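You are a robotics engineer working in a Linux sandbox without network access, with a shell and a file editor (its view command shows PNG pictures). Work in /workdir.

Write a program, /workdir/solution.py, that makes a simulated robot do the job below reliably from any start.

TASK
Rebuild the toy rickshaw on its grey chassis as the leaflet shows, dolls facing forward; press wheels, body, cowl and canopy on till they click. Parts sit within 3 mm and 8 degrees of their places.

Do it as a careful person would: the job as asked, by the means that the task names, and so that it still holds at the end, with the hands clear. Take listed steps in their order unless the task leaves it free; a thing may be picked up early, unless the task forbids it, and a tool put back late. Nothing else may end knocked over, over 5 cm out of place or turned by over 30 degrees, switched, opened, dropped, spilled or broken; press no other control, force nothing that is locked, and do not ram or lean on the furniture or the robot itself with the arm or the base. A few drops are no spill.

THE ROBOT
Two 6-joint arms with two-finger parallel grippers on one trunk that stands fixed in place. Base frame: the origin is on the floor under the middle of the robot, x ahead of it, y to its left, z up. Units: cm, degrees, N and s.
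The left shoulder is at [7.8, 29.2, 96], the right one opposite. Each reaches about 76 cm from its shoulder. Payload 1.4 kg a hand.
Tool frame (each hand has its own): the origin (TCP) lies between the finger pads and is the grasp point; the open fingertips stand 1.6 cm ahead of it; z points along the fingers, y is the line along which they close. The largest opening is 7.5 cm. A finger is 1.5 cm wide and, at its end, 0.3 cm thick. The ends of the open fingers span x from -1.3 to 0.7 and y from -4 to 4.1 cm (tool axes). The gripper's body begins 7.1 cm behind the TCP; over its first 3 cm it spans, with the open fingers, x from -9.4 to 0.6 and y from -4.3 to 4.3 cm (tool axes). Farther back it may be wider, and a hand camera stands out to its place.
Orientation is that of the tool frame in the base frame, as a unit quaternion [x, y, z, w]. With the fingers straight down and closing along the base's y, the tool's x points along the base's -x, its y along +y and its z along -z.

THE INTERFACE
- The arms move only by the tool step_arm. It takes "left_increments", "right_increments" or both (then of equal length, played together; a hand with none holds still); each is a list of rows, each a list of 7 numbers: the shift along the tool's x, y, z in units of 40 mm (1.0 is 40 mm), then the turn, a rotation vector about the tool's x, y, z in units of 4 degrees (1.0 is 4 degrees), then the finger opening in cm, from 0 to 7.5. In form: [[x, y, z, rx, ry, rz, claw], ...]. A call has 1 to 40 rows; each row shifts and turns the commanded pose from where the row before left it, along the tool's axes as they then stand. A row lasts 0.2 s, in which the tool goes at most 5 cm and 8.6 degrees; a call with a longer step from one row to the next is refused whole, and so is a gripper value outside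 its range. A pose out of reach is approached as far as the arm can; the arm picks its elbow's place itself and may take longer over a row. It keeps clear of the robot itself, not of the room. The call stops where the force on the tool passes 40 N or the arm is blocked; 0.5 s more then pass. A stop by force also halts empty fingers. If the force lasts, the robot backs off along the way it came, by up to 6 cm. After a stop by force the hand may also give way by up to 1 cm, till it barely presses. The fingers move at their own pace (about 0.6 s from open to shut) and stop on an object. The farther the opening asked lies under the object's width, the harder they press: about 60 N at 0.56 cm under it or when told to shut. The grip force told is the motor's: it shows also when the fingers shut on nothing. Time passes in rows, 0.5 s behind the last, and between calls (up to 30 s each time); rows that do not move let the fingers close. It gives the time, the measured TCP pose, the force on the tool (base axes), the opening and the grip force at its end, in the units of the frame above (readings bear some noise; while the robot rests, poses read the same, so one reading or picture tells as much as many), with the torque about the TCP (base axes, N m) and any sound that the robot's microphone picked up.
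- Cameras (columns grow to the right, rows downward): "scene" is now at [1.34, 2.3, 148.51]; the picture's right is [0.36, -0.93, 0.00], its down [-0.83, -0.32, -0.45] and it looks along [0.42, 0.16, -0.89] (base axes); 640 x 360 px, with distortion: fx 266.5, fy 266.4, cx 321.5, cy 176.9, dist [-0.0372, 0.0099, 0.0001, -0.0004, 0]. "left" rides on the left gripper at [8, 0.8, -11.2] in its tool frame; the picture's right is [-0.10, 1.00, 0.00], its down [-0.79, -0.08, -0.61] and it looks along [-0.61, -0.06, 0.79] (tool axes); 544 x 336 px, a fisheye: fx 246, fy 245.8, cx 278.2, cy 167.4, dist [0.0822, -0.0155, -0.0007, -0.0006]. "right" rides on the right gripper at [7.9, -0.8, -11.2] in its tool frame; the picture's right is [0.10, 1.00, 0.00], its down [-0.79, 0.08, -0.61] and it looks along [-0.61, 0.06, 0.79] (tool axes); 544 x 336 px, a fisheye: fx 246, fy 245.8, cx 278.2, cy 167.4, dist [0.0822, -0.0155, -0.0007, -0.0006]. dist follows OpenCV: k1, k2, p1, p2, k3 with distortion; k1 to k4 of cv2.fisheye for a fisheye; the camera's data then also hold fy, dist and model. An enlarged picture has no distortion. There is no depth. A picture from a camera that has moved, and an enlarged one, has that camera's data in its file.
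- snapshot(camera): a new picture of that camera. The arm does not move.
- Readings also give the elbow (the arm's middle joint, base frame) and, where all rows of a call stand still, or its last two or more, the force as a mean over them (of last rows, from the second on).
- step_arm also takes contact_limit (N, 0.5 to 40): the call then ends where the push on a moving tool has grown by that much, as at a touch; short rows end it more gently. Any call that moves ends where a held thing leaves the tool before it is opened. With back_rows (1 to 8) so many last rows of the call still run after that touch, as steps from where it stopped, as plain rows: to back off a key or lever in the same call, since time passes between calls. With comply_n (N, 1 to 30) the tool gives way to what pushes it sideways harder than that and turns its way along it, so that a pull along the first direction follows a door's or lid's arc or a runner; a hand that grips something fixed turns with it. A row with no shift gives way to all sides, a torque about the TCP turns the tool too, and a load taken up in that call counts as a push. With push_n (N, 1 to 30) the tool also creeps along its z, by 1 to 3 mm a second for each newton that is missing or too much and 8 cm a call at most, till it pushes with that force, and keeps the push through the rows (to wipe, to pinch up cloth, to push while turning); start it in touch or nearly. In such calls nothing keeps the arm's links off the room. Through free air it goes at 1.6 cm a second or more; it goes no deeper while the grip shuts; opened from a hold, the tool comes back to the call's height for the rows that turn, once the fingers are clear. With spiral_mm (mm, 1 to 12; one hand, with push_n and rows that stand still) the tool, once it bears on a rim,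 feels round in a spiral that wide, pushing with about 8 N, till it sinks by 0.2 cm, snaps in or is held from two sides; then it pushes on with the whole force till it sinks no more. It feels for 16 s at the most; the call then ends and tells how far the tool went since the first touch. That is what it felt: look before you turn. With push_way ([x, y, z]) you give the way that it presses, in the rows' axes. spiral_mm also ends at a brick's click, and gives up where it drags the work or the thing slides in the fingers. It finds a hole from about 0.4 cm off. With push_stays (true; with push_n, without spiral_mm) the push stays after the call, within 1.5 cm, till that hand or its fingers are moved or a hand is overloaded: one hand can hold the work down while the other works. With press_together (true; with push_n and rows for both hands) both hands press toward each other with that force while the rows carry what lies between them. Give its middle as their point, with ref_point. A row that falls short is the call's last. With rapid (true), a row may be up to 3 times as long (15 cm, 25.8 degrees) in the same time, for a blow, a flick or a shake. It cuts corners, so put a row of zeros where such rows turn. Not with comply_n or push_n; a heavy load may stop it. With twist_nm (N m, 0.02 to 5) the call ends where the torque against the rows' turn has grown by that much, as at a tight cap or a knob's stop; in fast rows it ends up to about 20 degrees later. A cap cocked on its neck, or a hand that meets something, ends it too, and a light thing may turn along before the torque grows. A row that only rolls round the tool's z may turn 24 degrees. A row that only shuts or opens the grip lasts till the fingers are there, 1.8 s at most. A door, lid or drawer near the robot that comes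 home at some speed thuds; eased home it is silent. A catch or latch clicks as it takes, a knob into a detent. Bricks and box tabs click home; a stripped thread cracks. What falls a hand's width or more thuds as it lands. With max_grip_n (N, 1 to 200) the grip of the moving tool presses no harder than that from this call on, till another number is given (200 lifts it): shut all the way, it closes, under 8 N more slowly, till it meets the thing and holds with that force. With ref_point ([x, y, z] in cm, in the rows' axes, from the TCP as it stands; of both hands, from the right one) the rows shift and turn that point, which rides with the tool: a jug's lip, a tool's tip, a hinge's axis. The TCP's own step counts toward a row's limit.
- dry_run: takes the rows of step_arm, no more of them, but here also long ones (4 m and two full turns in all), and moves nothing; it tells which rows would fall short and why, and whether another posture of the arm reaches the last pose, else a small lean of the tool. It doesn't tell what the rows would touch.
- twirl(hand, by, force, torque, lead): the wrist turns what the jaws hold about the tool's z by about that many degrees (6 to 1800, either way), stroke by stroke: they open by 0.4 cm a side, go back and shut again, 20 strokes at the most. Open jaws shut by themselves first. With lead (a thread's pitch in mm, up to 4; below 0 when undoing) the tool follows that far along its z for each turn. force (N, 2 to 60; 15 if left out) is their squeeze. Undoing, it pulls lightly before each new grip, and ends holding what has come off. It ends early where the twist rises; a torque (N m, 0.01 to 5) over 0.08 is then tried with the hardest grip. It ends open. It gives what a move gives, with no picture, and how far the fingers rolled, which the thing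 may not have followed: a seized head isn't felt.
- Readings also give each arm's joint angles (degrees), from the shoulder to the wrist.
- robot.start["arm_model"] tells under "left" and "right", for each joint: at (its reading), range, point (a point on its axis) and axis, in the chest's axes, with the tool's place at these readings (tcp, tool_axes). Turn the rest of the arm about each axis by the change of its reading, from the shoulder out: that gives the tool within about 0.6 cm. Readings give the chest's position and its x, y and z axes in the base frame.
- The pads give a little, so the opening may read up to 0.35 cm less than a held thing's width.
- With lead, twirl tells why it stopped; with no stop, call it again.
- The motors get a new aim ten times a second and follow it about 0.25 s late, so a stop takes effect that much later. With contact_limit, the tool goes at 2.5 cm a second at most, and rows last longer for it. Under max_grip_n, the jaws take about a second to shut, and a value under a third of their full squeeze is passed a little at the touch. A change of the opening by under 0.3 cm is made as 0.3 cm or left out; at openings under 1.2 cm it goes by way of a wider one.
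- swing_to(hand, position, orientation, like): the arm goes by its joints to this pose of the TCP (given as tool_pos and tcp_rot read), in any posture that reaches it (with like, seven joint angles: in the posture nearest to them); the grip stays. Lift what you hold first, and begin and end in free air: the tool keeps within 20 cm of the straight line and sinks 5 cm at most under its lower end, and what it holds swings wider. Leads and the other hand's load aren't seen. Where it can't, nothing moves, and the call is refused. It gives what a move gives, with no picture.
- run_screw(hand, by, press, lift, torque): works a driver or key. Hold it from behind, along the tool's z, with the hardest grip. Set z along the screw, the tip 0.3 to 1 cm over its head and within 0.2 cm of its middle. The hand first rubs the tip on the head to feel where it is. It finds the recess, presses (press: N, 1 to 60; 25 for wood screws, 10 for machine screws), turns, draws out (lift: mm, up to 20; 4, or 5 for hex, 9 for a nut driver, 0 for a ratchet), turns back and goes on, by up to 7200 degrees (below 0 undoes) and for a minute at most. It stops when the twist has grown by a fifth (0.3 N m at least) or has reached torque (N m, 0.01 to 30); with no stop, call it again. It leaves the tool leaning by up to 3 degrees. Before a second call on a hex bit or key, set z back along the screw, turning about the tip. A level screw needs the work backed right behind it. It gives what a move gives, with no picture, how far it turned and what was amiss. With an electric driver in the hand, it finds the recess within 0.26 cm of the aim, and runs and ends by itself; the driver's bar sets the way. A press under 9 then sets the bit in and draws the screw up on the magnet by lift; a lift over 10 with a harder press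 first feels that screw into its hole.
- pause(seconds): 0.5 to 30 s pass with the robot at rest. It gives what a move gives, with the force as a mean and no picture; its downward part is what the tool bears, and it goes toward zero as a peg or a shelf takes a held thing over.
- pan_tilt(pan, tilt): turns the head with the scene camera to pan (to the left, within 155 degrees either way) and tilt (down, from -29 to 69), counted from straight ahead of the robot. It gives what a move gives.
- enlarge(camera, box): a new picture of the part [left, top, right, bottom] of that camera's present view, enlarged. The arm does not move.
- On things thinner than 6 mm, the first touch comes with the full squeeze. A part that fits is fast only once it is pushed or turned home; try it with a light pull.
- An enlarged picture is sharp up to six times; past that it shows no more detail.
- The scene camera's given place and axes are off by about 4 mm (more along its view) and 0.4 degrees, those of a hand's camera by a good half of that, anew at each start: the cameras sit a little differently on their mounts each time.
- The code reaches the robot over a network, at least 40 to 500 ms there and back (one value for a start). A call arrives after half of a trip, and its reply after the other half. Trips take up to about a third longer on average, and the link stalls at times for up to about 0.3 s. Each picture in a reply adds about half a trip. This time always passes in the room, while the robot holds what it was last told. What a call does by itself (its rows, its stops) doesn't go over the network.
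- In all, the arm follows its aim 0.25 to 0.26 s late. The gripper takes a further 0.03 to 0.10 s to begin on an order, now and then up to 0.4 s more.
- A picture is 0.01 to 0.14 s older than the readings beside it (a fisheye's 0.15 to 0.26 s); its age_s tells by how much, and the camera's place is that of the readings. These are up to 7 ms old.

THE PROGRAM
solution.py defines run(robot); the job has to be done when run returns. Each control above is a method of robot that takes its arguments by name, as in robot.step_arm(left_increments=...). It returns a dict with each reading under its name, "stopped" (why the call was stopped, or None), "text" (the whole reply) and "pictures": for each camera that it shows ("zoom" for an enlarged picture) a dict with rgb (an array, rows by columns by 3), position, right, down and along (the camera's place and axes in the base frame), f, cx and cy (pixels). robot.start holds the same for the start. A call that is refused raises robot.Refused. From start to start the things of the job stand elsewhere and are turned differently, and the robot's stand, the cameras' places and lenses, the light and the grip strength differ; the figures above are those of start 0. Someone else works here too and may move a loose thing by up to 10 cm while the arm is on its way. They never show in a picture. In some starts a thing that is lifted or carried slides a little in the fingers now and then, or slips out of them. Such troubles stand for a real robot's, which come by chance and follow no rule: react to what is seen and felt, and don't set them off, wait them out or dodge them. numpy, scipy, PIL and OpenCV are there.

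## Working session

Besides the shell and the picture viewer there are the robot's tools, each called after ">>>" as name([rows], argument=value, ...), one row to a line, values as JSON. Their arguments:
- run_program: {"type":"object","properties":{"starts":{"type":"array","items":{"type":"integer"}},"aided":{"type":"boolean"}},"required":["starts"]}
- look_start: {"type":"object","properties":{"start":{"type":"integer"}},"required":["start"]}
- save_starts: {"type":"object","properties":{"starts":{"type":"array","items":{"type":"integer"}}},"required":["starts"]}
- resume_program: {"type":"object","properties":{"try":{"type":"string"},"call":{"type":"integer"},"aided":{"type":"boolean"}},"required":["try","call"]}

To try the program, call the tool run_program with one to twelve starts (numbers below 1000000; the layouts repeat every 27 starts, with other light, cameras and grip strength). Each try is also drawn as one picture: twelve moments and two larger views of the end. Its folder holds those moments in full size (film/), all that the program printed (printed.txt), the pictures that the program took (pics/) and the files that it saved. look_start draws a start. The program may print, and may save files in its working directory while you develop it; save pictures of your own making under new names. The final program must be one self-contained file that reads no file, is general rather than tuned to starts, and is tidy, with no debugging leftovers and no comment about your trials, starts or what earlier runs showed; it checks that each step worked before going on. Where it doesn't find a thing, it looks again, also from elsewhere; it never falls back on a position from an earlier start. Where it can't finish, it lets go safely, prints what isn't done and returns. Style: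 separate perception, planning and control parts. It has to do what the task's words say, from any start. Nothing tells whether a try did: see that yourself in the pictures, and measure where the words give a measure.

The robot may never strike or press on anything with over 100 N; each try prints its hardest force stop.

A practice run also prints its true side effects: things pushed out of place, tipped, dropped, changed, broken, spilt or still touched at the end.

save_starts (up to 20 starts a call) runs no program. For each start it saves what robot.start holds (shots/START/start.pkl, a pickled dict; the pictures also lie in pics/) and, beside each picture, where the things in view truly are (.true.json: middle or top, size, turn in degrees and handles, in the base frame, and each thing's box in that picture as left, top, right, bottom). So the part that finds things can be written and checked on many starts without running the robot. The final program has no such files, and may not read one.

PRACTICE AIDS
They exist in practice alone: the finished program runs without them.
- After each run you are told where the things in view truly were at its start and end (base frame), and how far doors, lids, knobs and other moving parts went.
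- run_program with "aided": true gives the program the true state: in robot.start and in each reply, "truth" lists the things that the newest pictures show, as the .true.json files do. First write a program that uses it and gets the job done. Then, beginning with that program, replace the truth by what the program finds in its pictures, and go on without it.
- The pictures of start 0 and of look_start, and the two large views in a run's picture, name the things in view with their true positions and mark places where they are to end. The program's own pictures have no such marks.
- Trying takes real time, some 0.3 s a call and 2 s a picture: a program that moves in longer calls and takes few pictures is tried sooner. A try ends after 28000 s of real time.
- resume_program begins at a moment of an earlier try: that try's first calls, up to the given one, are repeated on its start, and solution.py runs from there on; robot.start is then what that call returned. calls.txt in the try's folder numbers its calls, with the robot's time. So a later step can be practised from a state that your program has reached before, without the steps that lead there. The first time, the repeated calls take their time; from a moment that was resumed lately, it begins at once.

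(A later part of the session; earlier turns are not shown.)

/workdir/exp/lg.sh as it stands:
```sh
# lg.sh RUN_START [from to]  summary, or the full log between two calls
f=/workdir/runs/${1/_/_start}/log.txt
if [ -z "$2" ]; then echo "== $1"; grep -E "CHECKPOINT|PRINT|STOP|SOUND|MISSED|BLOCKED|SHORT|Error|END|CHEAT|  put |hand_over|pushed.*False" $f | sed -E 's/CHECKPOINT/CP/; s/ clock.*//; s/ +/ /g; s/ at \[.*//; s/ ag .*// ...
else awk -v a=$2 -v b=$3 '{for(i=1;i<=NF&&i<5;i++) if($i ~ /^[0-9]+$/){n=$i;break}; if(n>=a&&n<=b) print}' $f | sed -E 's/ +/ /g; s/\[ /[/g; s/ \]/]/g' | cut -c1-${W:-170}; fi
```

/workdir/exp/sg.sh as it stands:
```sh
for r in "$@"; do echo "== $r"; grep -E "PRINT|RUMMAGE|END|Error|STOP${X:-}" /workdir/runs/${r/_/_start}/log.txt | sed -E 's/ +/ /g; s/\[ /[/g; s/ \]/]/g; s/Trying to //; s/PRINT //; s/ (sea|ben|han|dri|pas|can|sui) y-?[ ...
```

>>> run_program(starts=[92,94,97,108,109,110], aided=true)

```text
start 92: the program ran to its end; ended at 1003 s after 748 calls; force stops 0; side effects: none; picture: runs/069_start92/film.png
truly, at the start (base frame, cm): rickshaw chassis middle [48.7, 5.6, 75.0], turned -26.0 degrees; rear bench middle [50.5, 34.2, 76.4], turned -81.0 degrees; passenger doll middle [51.7, 26.3, 76.4], turned -81.0 degrees; driver seat middle [37.2, -8.7, 76.0], turned -93.0 degrees; driver doll middle [33.5, -24.5, 76.4], turned -76.0 degrees; handlebar middle [57.1, -30.1, 75.3], turned 20.0 degrees; toy suitcase middle [37.1, -31.6, 75.2], turned -151.0 degrees; rickshaw wheel middle [38.8, 44.1, 74.9], turned -81.0 degrees; rickshaw wheel middle [39.9, 37.2, 74.9], turned -81.0 degrees; rickshaw wheel middle [41.0, 30.2, 74.9], turned -81.0 degrees; rickshaw wheel middle [42.1, 23.3, 74.9],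 turned -81.0 degrees; rear body middle [49.0, 43.8, 76.0], turned -81.0 degrees; front cowl middle [47.4, -10.5, 75.7], turned -93.0 degrees; rickshaw canopy middle [46.5, -26.1, 77.6], turned -93.0 degrees; white parts tray middle [41.8, -20.1, 74.8], turned -93.0 degrees; cream parts tray middle [46.2, 34.6, 74.7], turned -81.0 degrees
truly, at the end (base frame, cm): rickshaw chassis middle [35.1, 5.0, 76.0], turned 179.0 degrees; rear bench middle [40.8, 4.9, 79.1], turned 179.0 degrees; passenger doll middle [40.5, 4.9, 80.4], turned -180.0 degrees; driver seat middle [34.0, 5.1, 77.8], turned 179.0 degrees; driver doll middle [33.8, 5.1, 80.2], turned 178.0 degrees; handlebar middle [31.7, 5.0, 79.3], turned -1.0 degrees; toy suitcase middle [38.2, 4.9, 85.3], turned 0.0 degrees; rickshaw wheel middle [28.1, 6.1, 75.7], turned -1.0 degrees; rickshaw wheel middle [28.1, 4.1, 75.7], turned 179.0 degrees; rickshaw wheel middle [39.9, 8.0, 75.7], turned -1.0 degrees; rickshaw wheel middle [39.8, 1.9, 75.7], turned -1.0 degrees; rear body middle [39.3, 4.9, 77.8], turned 179.0 degrees; front cowl middle [29.6, 5.1, 77.5], turned 179.0 degrees; rickshaw canopy middle [36.4, 4.9, 82.1], turned 180.0 degrees; cream parts tray middle [46.2, 34.6, 74.7], turned -81.0 degrees; white parts tray middle [41.8, -20.1, 74.8], turned -93.0 degrees

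start 94: the program ran to its end; ended at 1310 s after 842 calls; force stops 0; side effects: none; picture: runs/069_start94/film.png
truly, at the start (base frame, cm): rickshaw chassis middle [42.0, 6.2, 75.0], turned -96.0 degrees; rear bench middle [53.5, 32.8, 76.4], turned -87.0 degrees; passenger doll middle [53.9, 24.8, 76.4], turned -87.0 degrees; driver seat middle [41.9, -10.2, 76.0], turned -89.0 degrees; driver doll middle [59.8, -21.1, 76.0], turned 38.0 degrees; handlebar middle [44.9, -16.3, 75.7], turned 158.0 degrees; toy suitcase middle [42.1, -31.4, 75.2], turned -89.0 degrees; rickshaw wheel middle [43.0, 43.8, 74.9], turned -87.0 degrees; rickshaw wheel middle [43.3, 36.8, 74.9], turned -87.0 degrees; rickshaw wheel middle [43.6, 29.8, 74.9], turned -87.0 degrees; rickshaw wheel middle [43.9, 22.8, 74.9], turned -87.0 degrees; rear body middle [53.1, 42.4, 76.0], turned -87.0 degrees; front cowl middle [52.2, -11.4, 75.7], turned -89.0 degrees; rickshaw canopy middle [53.2, -30.0, 77.5], turned 4.0 degrees; cream parts tray middle [49.3, 33.6, 74.7], turned -87.0 degrees; white parts tray middle [47.2, -21.3, 74.8], turned -89.0 degrees
truly, at the end (base frame, cm): rickshaw chassis middle [40.4, 3.4, 76.0], turned -179.0 degrees; rear bench middle [46.0, 3.4, 79.1], turned -178.0 degrees; passenger doll middle [45.7, 3.4, 80.4], turned -179.0 degrees; driver seat middle [39.3, 3.3, 77.8], turned -179.0 degrees; driver doll middle [39.2, 3.3, 80.2], turned -179.0 degrees; handlebar middle [36.9, 3.3, 79.4], turned -179.0 degrees; toy suitcase middle [43.4, 3.5, 85.3], turned 1.0 degrees; rickshaw wheel middle [33.3, 4.2, 75.7], turned 1.0 degrees; rickshaw wheel middle [33.3, 2.3, 75.7], turned 1.0 degrees; rickshaw wheel middle [45.0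, 6.5, 75.7], turned -179.0 degrees; rickshaw wheel middle [45.2, 0.4, 75.7], turned -179.0 degrees; rear body middle [44.5, 3.5, 77.8], turned -179.0 degrees; front cowl middle [34.9, 3.3, 77.6], turned -179.0 degrees; rickshaw canopy middle [41.7, 3.4, 82.1], turned -179.0 degrees; cream parts tray middle [49.3, 33.6, 74.7], turned -87.0 degrees; white parts tray middle [47.2, -21.3, 74.8], turned -89.0 degrees

start 97: the program ran to its end; ended at 1342 s after 885 calls; force stops 0; side effects: none; picture: runs/069_start97/film.png
truly, at the start (base frame, cm): rickshaw chassis middle [47.8, 7.0, 75.0], turned 69.0 degrees; rear bench middle [48.2, 32.5, 76.4], turned -98.0 degrees; passenger doll middle [47.2, 24.6, 76.4], turned -98.0 degrees; driver seat middle [37.6, -8.1, 76.0], turned -88.0 degrees; driver doll middle [36.4, -18.6, 76.4], turned 73.0 degrees; toy suitcase middle [42.3, -32.3, 75.2], turned -161.0 degrees; rickshaw wheel middle [39.8, 45.2, 74.9], turned -98.0 degrees; rickshaw wheel middle [38.9, 38.3, 74.9], turned -98.0 degrees; rickshaw wheel middle [38.0, 31.4, 74.9], turned -98.0 degrees; rickshaw wheel middle [37.0, 24.4, 74.9], turned -98.0 degrees; rear body middle [49.5, 42.1, 76.0], turned -98.0 degrees; front cowl middle [47.8, -9.0, 75.7], turned -88.0 degrees; rickshaw canopy middle [48.3, -24.6, 77.6], turned -88.0 degrees; cream parts tray middle [44.2, 34.1, 74.7], turned -98.0 degrees; white parts tray middle [43.1, -19.0, 74.8], turned -88.0 degrees
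truly, at the end (base frame, cm): rickshaw chassis middle [35.3, 6.2, 76.0], turned -177.0 degrees; rear bench middle [41.0, 6.5, 79.1], turned -177.0 degrees; passenger doll middle [40.6, 6.5, 80.4], turned -174.0 degrees; driver seat middle [34.2, 6.2, 77.8], turned -177.0 degrees; driver doll middle [34.0, 6.2, 80.2], turned -176.0 degrees; handlebar middle [31.8, 6.0, 79.4], turned 156.0 degrees; toy suitcase middle [42.3, -32.3, 75.2], turned -161.0 degrees; rickshaw wheel middle [28.2, 6.8, 75.7], turned 3.0 degrees; rickshaw wheel middle [28.3, 4.9, 75.7], turned 3.0 degrees; rickshaw wheel middle [39.9, 9.5, 75.7], turned -177.0 degrees; rickshaw wheel middle [40.2, 3.4, 75.7], turned 3.0 degrees; rear body middle [39.4, 6.4, 77.8], turned -177.0 degrees; front cowl middle [29.8, 5.9, 77.6], turned -177.0 degrees; rickshaw canopy middle [36.6, 6.3, 82.1], turned -177.0 degrees; cream parts tray middle [44.2, 34.6, 74.7], turned -97.0 degrees; white parts tray middle [43.1, -19.0, 74.8], turned -88.0 degrees

start 108: the program ran to its end; ended at 1285 s after 880 calls; force stops 0; side effects: none; picture: runs/069_start108/film.png
truly, at the start (base frame, cm): rickshaw chassis middle [34.5, 14.9, 75.0], turned -17.0 degrees; rear bench middle [48.3, 48.0, 76.4], turned -82.0 degrees; passenger doll middle [49.4, 40.1, 76.4], turned -82.0 degrees; driver seat middle [39.2, 0.0, 76.0], turned -91.0 degrees; driver doll middle [34.2, -22.9, 76.4], turned 77.0 degrees; handlebar middle [52.2, -5.8, 74.9], turned -90.0 degrees; toy suitcase middle [43.1, -23.0, 75.2], turned 90.0 degrees; rickshaw wheel middle [36.7, 57.9, 74.9], turned -82.0 degrees; rickshaw wheel middle [37.7, 51.0, 74.9], turned -82.0 degrees; rickshaw wheel middle [38.7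, 44.0, 74.9], turned -82.0 degrees; rickshaw wheel middle [39.8, 37.1, 74.9], turned -82.0 degrees; rear body middle [46.9, 57.5, 76.0], turned -82.0 degrees; front cowl middle [49.4, -1.5, 75.7], turned -91.0 degrees; rickshaw canopy middle [49.1, -17.0, 77.6], turned -91.0 degrees; cream parts tray middle [44.0, 48.3, 74.7], turned -82.0 degrees; white parts tray middle [44.2, -11.2, 74.8], turned -91.0 degrees
truly, at the end (base frame, cm): rickshaw chassis middle [35.9, 14.1, 76.0], turned -177.0 degrees; rear bench middle [41.6, 14.4, 79.1], turned -177.0 degrees; passenger doll middle [41.2, 14.4, 80.4], turned -178.0 degrees; driver seat middle [34.8, 14.1, 77.8], turned -177.0 degrees; driver doll middle [34.6, 14.1, 80.2], turned -178.0 degrees; handlebar middle [32.5, 14.0, 79.4], turned -178.0 degrees; toy suitcase middle [38.9, 14.2, 85.3], turned 3.0 degrees; rickshaw wheel middle [28.8, 14.7, 75.7], turned 3.0 degrees; rickshaw wheel middle [28.9, 12.8, 75.7], turned 3.0 degrees; rickshaw wheel middle [40.5, 17.4, 75.7], turned -177.0 degrees; rickshaw wheel middle [40.8, 11.2, 75.7], turned -177.0 degrees; rear body middle [40.1, 14.3, 77.8], turned -177.0 degrees; front cowl middle [30.4, 13.8, 77.6], turned -177.0 degrees; rickshaw canopy middle [37.2, 14.1, 82.1], turned -177.0 degrees; cream parts tray middle [44.0, 48.3, 74.7], turned -82.0 degrees; white parts tray middle [44.3, -11.4, 74.8], turned -91.0 degrees

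start 109: the program ran to its end; ended at 1399 s after 876 calls; force stops 0; side effects: none; picture: runs/069_start109/film.png
truly, at the start (base frame, cm): rickshaw chassis middle [43.3, 0.7, 75.0], turned -69.0 degrees; rear bench middle [59.9, 30.2, 76.4], turned -72.0 degrees; driver seat middle [47.8, -14.9, 76.0], turned -93.0 degrees; driver doll middle [51.7, -25.6, 76.4], turned 43.0 degrees; handlebar middle [66.3, -20.1, 74.5], turned -92.0 degrees; toy suitcase middle [44.3, -32.2, 75.2], turned 169.0 degrees; rickshaw wheel middle [46.8, 38.1, 74.9], turned -72.0 degrees; rickshaw wheel middle [49.0, 31.4, 74.9], turned -72.0 degrees; rickshaw wheel middle [51.2, 24.8, 74.9], turned -72.0 degrees; rickshaw wheel middle [53.4, 18.1, 74.9], turned -72.0 degrees; rear body middle [56.9, 39.4, 76.0], turned -72.0 degrees; front cowl middle [57.9, -16.7, 75.7], turned -93.0 degrees; rickshaw canopy middle [57.2, -32.2, 77.6], turned -93.0 degrees; white parts tray middle [52.4, -26.3, 74.8], turned -93.0 degrees; cream parts tray middle [55.6, 29.9, 74.7], turned -72.0 degrees
truly, at the end (base frame, cm): rickshaw chassis middle [45.6, -0.6, 76.0], turned -1.0 degrees; driver seat middle [46.7, -0.6, 77.8], turned 0.0 degrees; driver doll middle [46.9, -0.6, 80.2], turned -2.0 degrees; handlebar middle [49.0, -0.6, 79.4], turned 177.0 degrees; toy suitcase middle [42.6, -0.6, 85.3], turned 180.0 degrees; rickshaw wheel middle [52.6, -1.7, 75.7], turned 180.0 degrees; rickshaw wheel middle [52.6, 0.3, 75.7], turned 179.0 degrees; rickshaw wheel middle [40.8, -3.7, 75.7], turned 180.0 degrees; rear body middle [41.4, -0.6, 77.8], turned -1.0 degrees; front cowl middle [51.1, -0.7, 77.6], turned 0.0 degrees; rickshaw canopy middle [44.2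, -0.6, 82.1], turned 0.0 degrees; cream parts tray middle [55.6, 29.9, 74.7], turned -72.0 degrees; white parts tray middle [52.4, -26.3, 74.8], turned -93.0 degrees

start 110: the program ran to its end; ended at 1101 s after 781 calls; force stops 0; side effects: none; picture: runs/069_start110/film.png
truly, at the start (base frame, cm): rickshaw chassis middle [54.4, 16.6, 75.0], turned -177.0 degrees; rear bench middle [55.1, 48.2, 76.4], turned -93.0 degrees; passenger doll middle [54.7, 40.2, 76.4], turned -93.0 degrees; driver seat middle [41.7, 2.8, 76.0], turned -91.0 degrees; driver doll middle [54.8, -3.6, 76.4], turned -3.0 degrees; handlebar middle [60.6, -10.3, 75.3], turned 164.0 degrees; toy suitcase middle [41.4, -18.3, 75.2], turned -91.0 degrees; rickshaw wheel middle [45.8, 60.2, 74.9], turned -93.0 degrees; rickshaw wheel middle [45.4, 53.2, 74.9], turned -93.0 degrees; rickshaw wheel middle [45.0, 46.3, 74.9], turned -93.0 degrees; rickshaw wheel middle [44.6, 39.3, 74.9], turned -93.0 degrees; rear body middle [55.7, 57.8, 76.0], turned -93.0 degrees; front cowl middle [51.9, 1.3, 75.7], turned -91.0 degrees; rickshaw canopy middle [49.2, -12.7, 77.6], turned 102.0 degrees; white parts tray middle [46.7, -8.4, 74.8], turned -91.0 degrees; cream parts tray middle [51.0, 49.4, 74.7], turned -93.0 degrees
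truly, at the end (base frame, cm): rickshaw chassis middle [38.9, 15.7, 76.0], turned 20.0 degrees; rear bench middle [33.7, 13.9, 79.1], turned 20.0 degrees; passenger doll middle [34.0, 14.0, 80.4], turned 18.0 degrees; driver seat middle [40.0, 16.1, 77.8], turned 20.0 degrees; driver doll middle [40.2, 16.1, 80.2], turned 23.0 degrees; handlebar middle [42.2, 16.9, 79.3], turned -161.0 degrees; toy suitcase middle [36.1, 14.6, 85.3], turned -160.0 degrees; rickshaw wheel middle [45.9, 17.3, 75.7], turned -160.0 degrees; rickshaw wheel middle [45.2, 19.1, 75.7], turned -159.0 degrees; rickshaw wheel middle [35.6, 11.2, 75.7], turned 20.0 degrees; rickshaw wheel middle [33.4, 17.0, 75.7], turned 20.0 degrees; rear body middle [35.0, 14.3, 77.8], turned 20.0 degrees; front cowl middle [44.1, 17.7, 77.6], turned 20.0 degrees; rickshaw canopy middle [37.7, 15.3, 82.1], turned 21.0 degrees; cream parts tray middle [51.0, 49.4, 74.7], turned -93.0 degrees; white parts tray middle [46.7, -8.4, 74.8], turned -91.0 degrees
```

```bash
cd /workdir; cp /tmp/built_069.py solution.py; bash exp/sg.sh 069_92 069_94 069_97 069_108 069_109 069_110
```

```text
== 069_92
653 mount the canopy: the canopy does not sink into its place
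748 The rickshaw is built.
END 748 1002.8 234
== 069_94
842 The rickshaw is built.
END 842 1309.9 315
== 069_97
 STOP 260 stopped in row 6 (right hand): the held thing left the tool; the commanded pose is now the measured one
260 mount wheel 3: the chassis slipped out of the right hand
 STOP 599 stopped in row 2 (left hand): the force on the tool changed by as much as was asked; the commanded pose now lies on the 
 STOP 612 stopped in row 2 (left hand): the force on the tool changed by as much as was asked; the commanded pose now lies on the 
864 straighten the handlebar: the handlebar can't be reached
864 straighten the handlebar: the handlebar can't be reached
877 straighten the handlebar: the handlebar can't be reached
877 straighten the handlebar: the handlebar can't be reached
883 straighten the handlebar: the handlebar can't be reached
883 straighten the handlebar: the handlebar can't be reached
883 straighten the handlebar: the handlebar can't be reached
885 Not done: straighten the handlebar, mount the suitcase
END 885 1342.3 532
== 069_108
 STOP 116 stopped in row 10 (right hand): the held thing left the tool; the commanded pose is now the measured one
116 mount wheel 1: the chassis slipped out of the right hand
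 STOP 142 stopped in row 5 (left hand): the force on the tool changed by as much as was asked; the commanded pose now lies on the 
559 mount the handlebar: the handlebar is not where it was
584 mount the handlebar: the left hand was stopped on its way
880 The rickshaw is built.
END 880 1284.8 355
== 069_109
 STOP 412 stopped in row 2 (right hand): the force on the tool changed by as much as was asked; the commanded pose now lies on the
 STOP 425 stopped in row 3 (right hand): the force on the tool changed by as much as was asked; the commanded pose now lies on the
 STOP 432 stopped in row 3 (right hand): the force on the tool changed by as much as was asked; the commanded pose now lies on the
434 mount the seat: the arms are too near each other
 STOP 463 stopped in row 2 (left hand): the force on the tool changed by as much as was asked; the commanded pose now lies on the 
531 mount the handlebar: the handlebar is not where it was
876 The rickshaw is built.
END 876 1399.0 297
== 069_110
781 The rickshaw is built.
END 781 1101.1 293
```

```bash
cd /workdir && W=170 bash exp/lg.sh 069_97 760 900 | head -150
```

```text
 grip 761 left 0 -> 1.63 60.4 [-0.3 0.1 0.1]
 see 763 l passenger ag 0.97 ext 15 sur 0.6 [-0.07 -0.01 0.01 -0.12 0.05 0.23]
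 view 765 right True [40.51 -22.02 85.28]
 see 766 l passenger ag 0.98 ext 15 sur 0.4 [-0.01 -0. -0.01 -0.18 -0.44 0.06]
 see 767 r chassis ag 0.75 0.78 0.78 ext 87 sur 1.2 [0.05 -0.07 -0.04 0.26 0.24 -0.04]
 see 767 r seat ag 0.83 ext 7 sur 0.3 [-0.01 -0.02 -0.01 0.03 -0.04 -0.08]
 see 767 r driver ag 0.94 ext 15 sur 0.4 [-0.01 -0.01 0. 0.05 -0.07 0.26]
 see 767 r bench ag 0.94 ext 3 sur 0.2 [0. -0. -0. 0.03 0.02 -0.03]
 see 767 r handlebar ag 0.94 ext 4 sur 0.2 [-0. -0.01 -0. -0.03 -0.05 0.08]
 see 769 l chassis ag 0.92 ext 31 sur 0.6 [-0.05 0.04 0.02 -0.07 -0.18 0.21]
 see 769 l bench ag 0.64 ext 12 sur 0.4 [-0.01 0.01 0. 0.02 -0. -0.01]
 see 769 l passenger ag 0.95 ext 15 sur 0.3 [-0.02 -0. -0.01 -0.1 -0.09 0.01]
 see 770 r chassis ag 0.82 0.81 0.88 ext 40 sur 1.3 [0.01 -0.01 0. -0.02 0.03 -0.04]
 see 770 r bench ag 0.93 ext 3 sur 0.1 [0. 0. 0. -0.01 0.01 0.01]
 see 770 r passenger ag 0.96 ext 5 sur 0.7 [-0. 0. 0.02 0.04 0.3 -0.06]
 see 772 l chassis ag 0.89 ext 27 sur 1.0 [0.04 0.03 -0. -0.02 -0.06 -0.04]
 see 772 l bench ag 0.59 ext 9 sur 0.5 [-0. 0.01 0. -0.04 0. -0.03]
 see 772 l passenger ag 0.96 ext 15 sur 0.2 [-0. 0. -0. -0.03 -0.11 -0.01]
 see 773 r chassis ag 0.83 0.87 0.88 ext 39 sur 1.3 [0.01 0. -0. 0.04 0.03 -0.01]
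 see 773 r bench ag 0.83 ext 3 sur 0.2 [0. 0. -0. 0.03 0.01 -0.02]
 see 773 r passenger ag 0.90 ext 5 sur 0.4 [-0.01 0. -0.01 0. 0.02 -0.]
 see 776 l chassis ag 0.87 ext 28 sur 0.9 [-0. 0.03 0.02 0.04 0.05 -0.01]
 see 776 l bench MISSED ag 0.54 ext 9 sur 0.4 [0. -0. 0. 0. -0. -0.]
 see 776 l passenger ag 0.96 ext 15 sur 0.1 [-0. 0. -0. -0.01 -0.05 0.01]
 see 777 r chassis ag 0.85 0.86 0.87 ext 41 sur 1.3 [0.01 -0. -0. 0. 0.01 -0.]
 see 777 r bench ag 0.98 ext 2 sur 0.2 [0. 0. -0. 0.02 0.01 -0.02]
 see 777 r passenger ag 0.89 ext 5 sur 0.6 [-0.01 0. -0.01 -0. -0.06 -0.03]
 push 781 passenger off [-0.11 0.02 0.94 0.02 -0.08 0.19]
 782 [-0.04 -0.07 0.76 -0.21 -0.3 0.35] F [1.17 -0.47 -0.51]
 783 [-0.02 -0.07 0.49 -0.19 -0.19 -0.16] F [-0.86 0.66 -0.29]
 784 [-0.08 -0.02 0.28 -0. 0.03 -0.21] F [0.23 0.48 0.9]
 785 [-0.02 -0.04 0.03 0.05 0.02 0.07] F [0.14 -1.01 -0.3]
 786 [-0.04 -0.03 0.01 -0.15 -0.19 0.24] F [1.31 -1.48 0.09]
 pushed 786 True
 grip 788 left 2.72 -> 2.75 0.0 [-1. -0.7 0.5]
 see 791 l chassis ag 0.89 ext 30 sur 0.8 [0.03 0.06 0.04 -0.05 -0.05 0.02]
 see 791 r chassis ag 0.86 ext 40 sur 0.4 [0.01 -0.01 0.01 -0.02 0.03 -0.02]
 see 791 l passenger ag 0.95 ext 20 sur 2.0 [-0.05 -0.08 0.03 0.49 -0.7 0.58]
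 see 791 r passenger ag 0.92 ext 15 sur 0.7 [-0.01 -0. -0. 0.02 -0.13 2.15]
 verify 791 passenger True 0.95/20 0.91/15 0.95/20 0.92/15
 verify 791 seat None 1.00/2 1.00/2
 see 791 l driver ag 0.94 ext 9 sur 0.3 [-0.01 -0.02 0. 0.01 -0.05 -0.23]
 see 791 r driver hidden ag 0.00 ext 0 sur 0.0 [-0. 0. 0. 0. 0. 0.]
 verify 791 driver True 0.94/9 0.00/0 0.94/9 0.00/0
 verify 791 handlebar None 0.00/0 0.00/0
 view 793 left True [27.5 22.05 87.39]
 see 794 l chassis ag 0.82 0.83 0.83 ext 40 sur 1.0 [-0.11 0.06 -0.14 0.15 0.2 -0.24]
 see 794 l handlebar ag 0.95 ext 7 sur 0.4 [0.02 0. -0.01 -0.05 0.07 0.28]
 verify 794 handlebar True 0.95/7 0.95/7
 SEATS 794 sea 0.03/1 ben 0.05/0 han 0.07/0 dri 0.03/2 pas 0.09/3 TRUE sea [-0.2 -0.1 -0.] y0 ben y0 han y-1 dri y1 pas y2
CHECKPOINT mount_the_canopy call 794 clock 1107.1 cpu 361
 take 794 canopy right w 5.65 at [-3.38 0. 2.64] z [-0.31 0. -0.95] x [0.95 0. -0.31] 
 see 796 r canopy ag 0.84 0.84 0.82 ext 37 sur 1.9 [-0.38 -0.17 -0.08 -0.05 0.12 0.12]
 see 796 r suitcase ag 0.96 ext 5 sur 2.7 [-0.01 -0.15 0.04 -0.15 -0.11 0.24]
 see 798 r canopy ag 0.88 ext 32 sur 1.3 [0.03 0.02 -0.05 -0.01 0.05 -0.15]
 grip 803 right 0 -> 5.61 59.1 [0.1 0.5 -0.2]
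 see 805 r canopy ag 0.88 ext 23 sur 0.4 [0.04 -0.01 0.01 -0.09 -0.29 -0.14]
 make_way 805 left
 get_free 805 left
 view 808 left True [36.64 34.6 85.64]
 see 809 r canopy ag 0.90 ext 23 sur 0.3 [0. 0. 0. 0.02 0.05 -0.07]
 see 810 l chassis ag 0.74 0.74 0.73 ext 86 sur 0.7 [0.09 0.08 -0.07 -0.1 0.03 -0.05]
 see 810 l seat ag 0.78 ext 5 sur 0.3 [-0.01 0.01 -0.01 -0.02 -0.07 -0.]
 see 810 l driver ag 0.89 ext 16 sur 0.5 [0. -0. 0.01 -0.06 -0.08 -0.55]
 see 810 l bench ag 0.80 ext 3 sur 0.9 [-0.01 -0.01 0. 0.05 -0.1 -0.02]
 see 810 l passenger ag 0.87 ext 15 sur 0.4 [0. 0.01 -0. -0.05 0.01 -0.51]
 see 810 l handlebar ag 0.96 ext 4 sur 0.3 [-0. 0.01 0. 0.02 -0.1 -0.18]
 see 812 r chassis hidden ag 0.00 ext 1 sur 0.0 [0. 0. 0. -0. 0. -0.]
 see 812 r canopy ag 0.90 ext 23 sur 0.3 [-0. 0. 0.02 -0.01 0.11 -0.01]
 see 813 l chassis ag 0.75 0.75 0.75 ext 86 sur 0.5 [0. 0. -0. -0.01 0.03 0.01]
 see 813 l canopy ag 0.81 0.80 0.80 ext 45 sur 1.3 [0.24 0.09 0.03 0.06 -0.45 0.21]
 CANOPY 813 [-0.13 0.16 3.83 0.15 -2.59 -0.03] sea [-0.2 -0.1 -0.] y0 ben y0 han y-1 dri y1 pas y2 can [-0. 0.1 3.8] y0
 see 816 r chassis hidden ag 0.00 ext 0 sur 0.0 [0. -0. 0. 0. 0. -0.]
 see 816 r canopy ag 0.92 ext 23 sur 0.2 [-0. 0. 0. 0.03 0.04 -0.02]
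 see 817 l chassis ag 0.76 0.72 0.72 ext 86 sur 1.2 [0.02 0. -0.01 -0.01 -0.02 -0.04]
 see 817 l canopy ag 0.81 0.82 0.82 ext 44 sur 0.6 [-0.02 0.01 -0.03 0.01 -0.04 -0.04]
 CANOPY 817 [-0.5 -0.07 2.82 -0.08 0.32 0.08] sea [-0.2 -0.1 -0.] y0 ben y0 han y-1 dri y1 pas y2 can [-0.3 -0.1 2.8] y0 t2
 see 820 r chassis hidden ag 0.00 ext 1 sur 0.0 [0. -0. 0. 0. -0. -0.]
 see 820 r canopy ag 0.90 ext 23 sur 0.2 [-0. 0. -0. 0.02 0.01 -0.01]
 see 821 l chassis ag 0.73 0.77 0.77 ext 86 sur 0.8 [0.01 0. -0. 0.01 -0.01 -0.]
 see 821 l canopy ag 0.66 0.70 0.71 ext 47 sur 1.1 [0.01 -0. -0.01 -0.07 -0.14 0.08]
 CANOPY 821 [-0.35 -0.01 0.73 -0.21 -0.29 0.06] sea [-0.2 -0.1 -0.] y0 ben y0 han y-1 dri y1 pas y2 can [-0.2 -0. 0.7] y0 t2
 see 824 r chassis hidden ag 0.00 ext 0 sur 0.0 [-0. -0. 0. 0. 0. -0.]
 see 824 r canopy ag 0.90 ext 23 sur 0.2 [-0. 0. -0. 0. 0.01 -0.01]
 see 825 l chassis ag 0.70 0.73 0.73 ext 84 sur 0.3 [-0. -0. -0. 0.01 0.01 0.02]
 see 825 l canopy ag 0.75 0.74 0.74 ext 51 sur 1.6 [0. -0. -0.03 0.04 -0.14 0.05]
 CANOPY 825 [-0.1 0.03 0.46 0.21 -0.05 0.02] sea [-0.2 -0.1 -0.] y0 ben y0 han y-1 dri y1 pas y2 can [-0. 0.1 0.4] y0 t2
 grip 830 right 6.91 -> 6.9 0.0 [-0.3 0.1 -0.5]
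 see 831 r chassis hidden ag 0.00 ext 0 sur 0.0 [0. 0. 0. 0. 0. -0.]
 see 831 r canopy ag 0.93 ext 21 sur 1.6 [-0.01 -0.19 -0.29 2.73 -0.19 -0.17]
 see 832 l chassis ag 0.74 0.74 0.73 ext 82 sur 0.7 [-0.03 0. -0. 0.01 0.09 0.1]
 see 832 l canopy ag 0.75 ext 44 sur 1.1 [-0.01 -0.01 -0.01 -0.24 -0.31 0.24]
 CANOPY 832 [-0.19 -0.17 0.39 2.41 1.53 -0.04] sea [-0.2 -0.1 -0.] y0 ben y0 han y-1 dri y1 pas y2 can [-0.1 -0.3 0.3] y0 t3
 see 836 r chassis hidden ag 0.00 ext 1 sur 0.0 [-0. 0. 0. -0. -0. 0.]
 see 836 r canopy ag 0.91 ext 31 sur 1.0 [0.02 0.08 0.03 -0.14 0.44 -1.1]
 see 837 l chassis ag 0.72 0.75 0.74 ext 83 sur 0.6 [-0.01 0.01 -0. -0. 0.01 0.39]
 see 837 l canopy ag 0.78 ext 40 sur 1.3 [-0.02 -0. -0.03 0.1 -0.34 0.12]
 CANOPY 837 [-0.19 -0.11 0.39 2.33 1.63 -0.97] sea [-0.2 -0.1 -0.] y0 ben y0 han y-1 dri y1 pas y2 can [-0.1 -0.2 0.3] y-2 t3
 see 841 r chassis hidden ag 0.00 ext 1 sur 0.0 [0. 0. -0. -0. -0. 0.]
 see 841 r canopy ag 0.90 ext 30 sur 1.8 [0.04 0.27 -0.2 -2.33 -1.8 1.04]
 see 842 l chassis ag 0.73 0.74 0.72 ext 82 sur 0.6 [-0.01 -0.01 0. -0.07 0.04 -0.3]
 see 842 l canopy ag 0.75 ext 45 sur 1.0 [0. 0. -0.01 0.1 -0.29 0.11]
 CANOPY 842 [-0.04 0.03 0.2 0.17 -0.46 0.07] sea [-0.2 -0.1 -0.] y0 ben y0 han y-27 dri y0 pas y3 can y0
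 see 845 l chassis ag 0.78 0.84 0.83 ext 37 sur 1.0 [-0. 0.01 0. 0.19 0. 0.01]
 see 845 r chassis hidden ag 0.00 ext 0 sur 0.0 [0. 0. 0. -0. 0. -0.]
 see 845 l handlebar ag 0.72 ext 5 sur 3.5 [0.01 -0. 0.01 -0.12 -0.18 -24.11]
 see 845 r handlebar hidden ag 0.00 ext 0 sur 0.0 [0. 0. 0. -0. 0. -0.]
 verify 845 handlebar True 0.72/5 0.00/0 0.77/3 0.00/0
 see 845 l seat ag 0.95 ext 4 sur 0.7 [-0.02 0.01 -0.01 0.02 -0.1 -0.32]
 see 845 r seat hidden ag 0.00 ext 0 sur 0.0 [0. -0. 0. 0. 0. 0.]
 verify 845 seat True 0.95/4 0.00/0 0.95/4 0.00/0
 see 845 l driver ag 0.93 ext 16 sur 0.6 [-0.02 0.01 0.01 -0.2 -0.11 -0.42]
 see 845 r driver hidden ag 0.00 ext 0 sur 0.0 [0. 0. 0. 0. 0. 0.]
 verify 845 driver True 0.93/16 0.00/0 0.93/16 0.00/0
 verify 845 passenger None 0.00/0 0.00/0
 SEATS 845 sea 0.04/1 ben 0.04/0 han 0.07/24 dri 0.03/1 pas 0.08/3 can 0.20/0 TRUE sea [-0.2 -0.1 -0.] y0 ben y0 dri y0 pas y3 can y0
 grip 846 right 3 -> 3.03 0.1 [-0.5 -0.6 -0.6]
 push 849 None off [0.03 -0. 0.72 -0.12 0.03 0.11]
 850 [0.01 -0.07 0.51 -0.2 -0.08 -0.32] F [-0.42 -0.38 0.4]
 851 [0.01 -0.03 0.29 0.07 0.4 -0.15] F [-1.25 -2.83 2.11]
 852 [0.07 -0.1 0.18 0.26 -0.19 -0.17] F [2.77 0.95 2.49]
 853 [0.01 -0.06 0.18 -0.02 0.4 0.21] F [-0.49 -2.07 6.7]
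 854 [-0.02 -0.06 0.1 0.19 -0.08 0.07] F [2.21 1.18 7.39]
 855 [-0.03 -0.03 0.11 -0.41 0.16 -0.07] F [-0.06 -1.89 9.6]
 856 [-0.04 -0.04 0.02 -0.17 -0.07 -0.02] F [2.21 0.99 10.49]
 857 [-0.1 0.06 0.03 -0.26 0.51 -0.1] F [0.3 -1.2 13.6]
 858 [0.07 -0.09 -0.06 0.11 0.15 0.07] F [1.23 1.05 14.69]
 859 [0.05 -0.07 -0.12 0. 0.4 0.32] F [0.99 -0.03 18.8]
 SOUND 860 snap
 860 [0.03 -0.01 -0.25 0.09 -0.19 0.2] F [2.75 -0.93 19.59]
 861 [-0.02 -0.07 0.05 0.06 -0.18 -0.02] F [0.75 -1.54 7.4]
 pushed 861 True
 SEATED 862 canopy seen [-0.04 0.04 0.19 0. -0.44 0.09] truth ([36.6, 6.2, 82.2], -177.0, 0) ([35.2, 6.2, 76.0], -177.0, 0) rel [6.23 0.07 4.]
 see 864 l chassis ag 0.66 0.67 0.67 ext 60 sur 1.4 [-0.14 -0.11 0.02 -0.16 -0.03 -0.1]
 see 864 r chassis ag 0.98 ext 19 sur 1.0 [0.02 0.08 0.02 0.05 -0.05 0.3]
 see 864 l handlebar ag 0.94 ext 4 sur 0.4 [0.11 0.06 -0.01 0.12 0.13 -2.31]
 see 864 r handlebar hidden ag 0.00 ext 0 sur 0.0 [0. -0. -0. 0. -0. -0.]
 verify 864 handlebar True 0.72/5 0.00/0 0.94/4 0.00/0
 see 864 l seat ag 0.86 ext 5 sur 1.3 [0.05 -0.03 0.01 0.02 0.3 0.32]
 see 864 r seat hidden ag 0.00 ext 0 sur 0.0 [-0. -0. 0. 0. 0. 0.]
 verify 864 seat True 0.86/5 0.00/0 0.86/5 0.00/0
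 see 864 l driver ag 0.94 ext 16 sur 0.5 [0.02 -0. -0.01 -0.16 0.05 -0.5]
 see 864 r driver hidden ag 0.00 ext 0 sur 0.0 [0. 0. -0. 0. 0. 0.]
 verify 864 driver True 0.94/16 0.00/0 0.94/16 0.00/0
 verify 864 passenger None 0.00/0 0.00/0
 SEATS 864 sea 0.03/1 ben 0.04/0 han 0.08/27 dri 0.04/1 pas 0.08/3 TRUE sea [-0.2 -0.1 -0.] y0 ben y0 dri y1 pas y3 can y0
CHECKPOINT straighten_the_handlebar call 864 clock 1193.0 cpu 379
PRINT 864 Trying to straighten the handlebar: the handlebar can't be reached
CHECKPOINT straighten_the_handlebar call 864 clock 1193.0 cpu 396
 COMPARE 864 map [-0.1 -0. -0.1] -0.4 LOST
```

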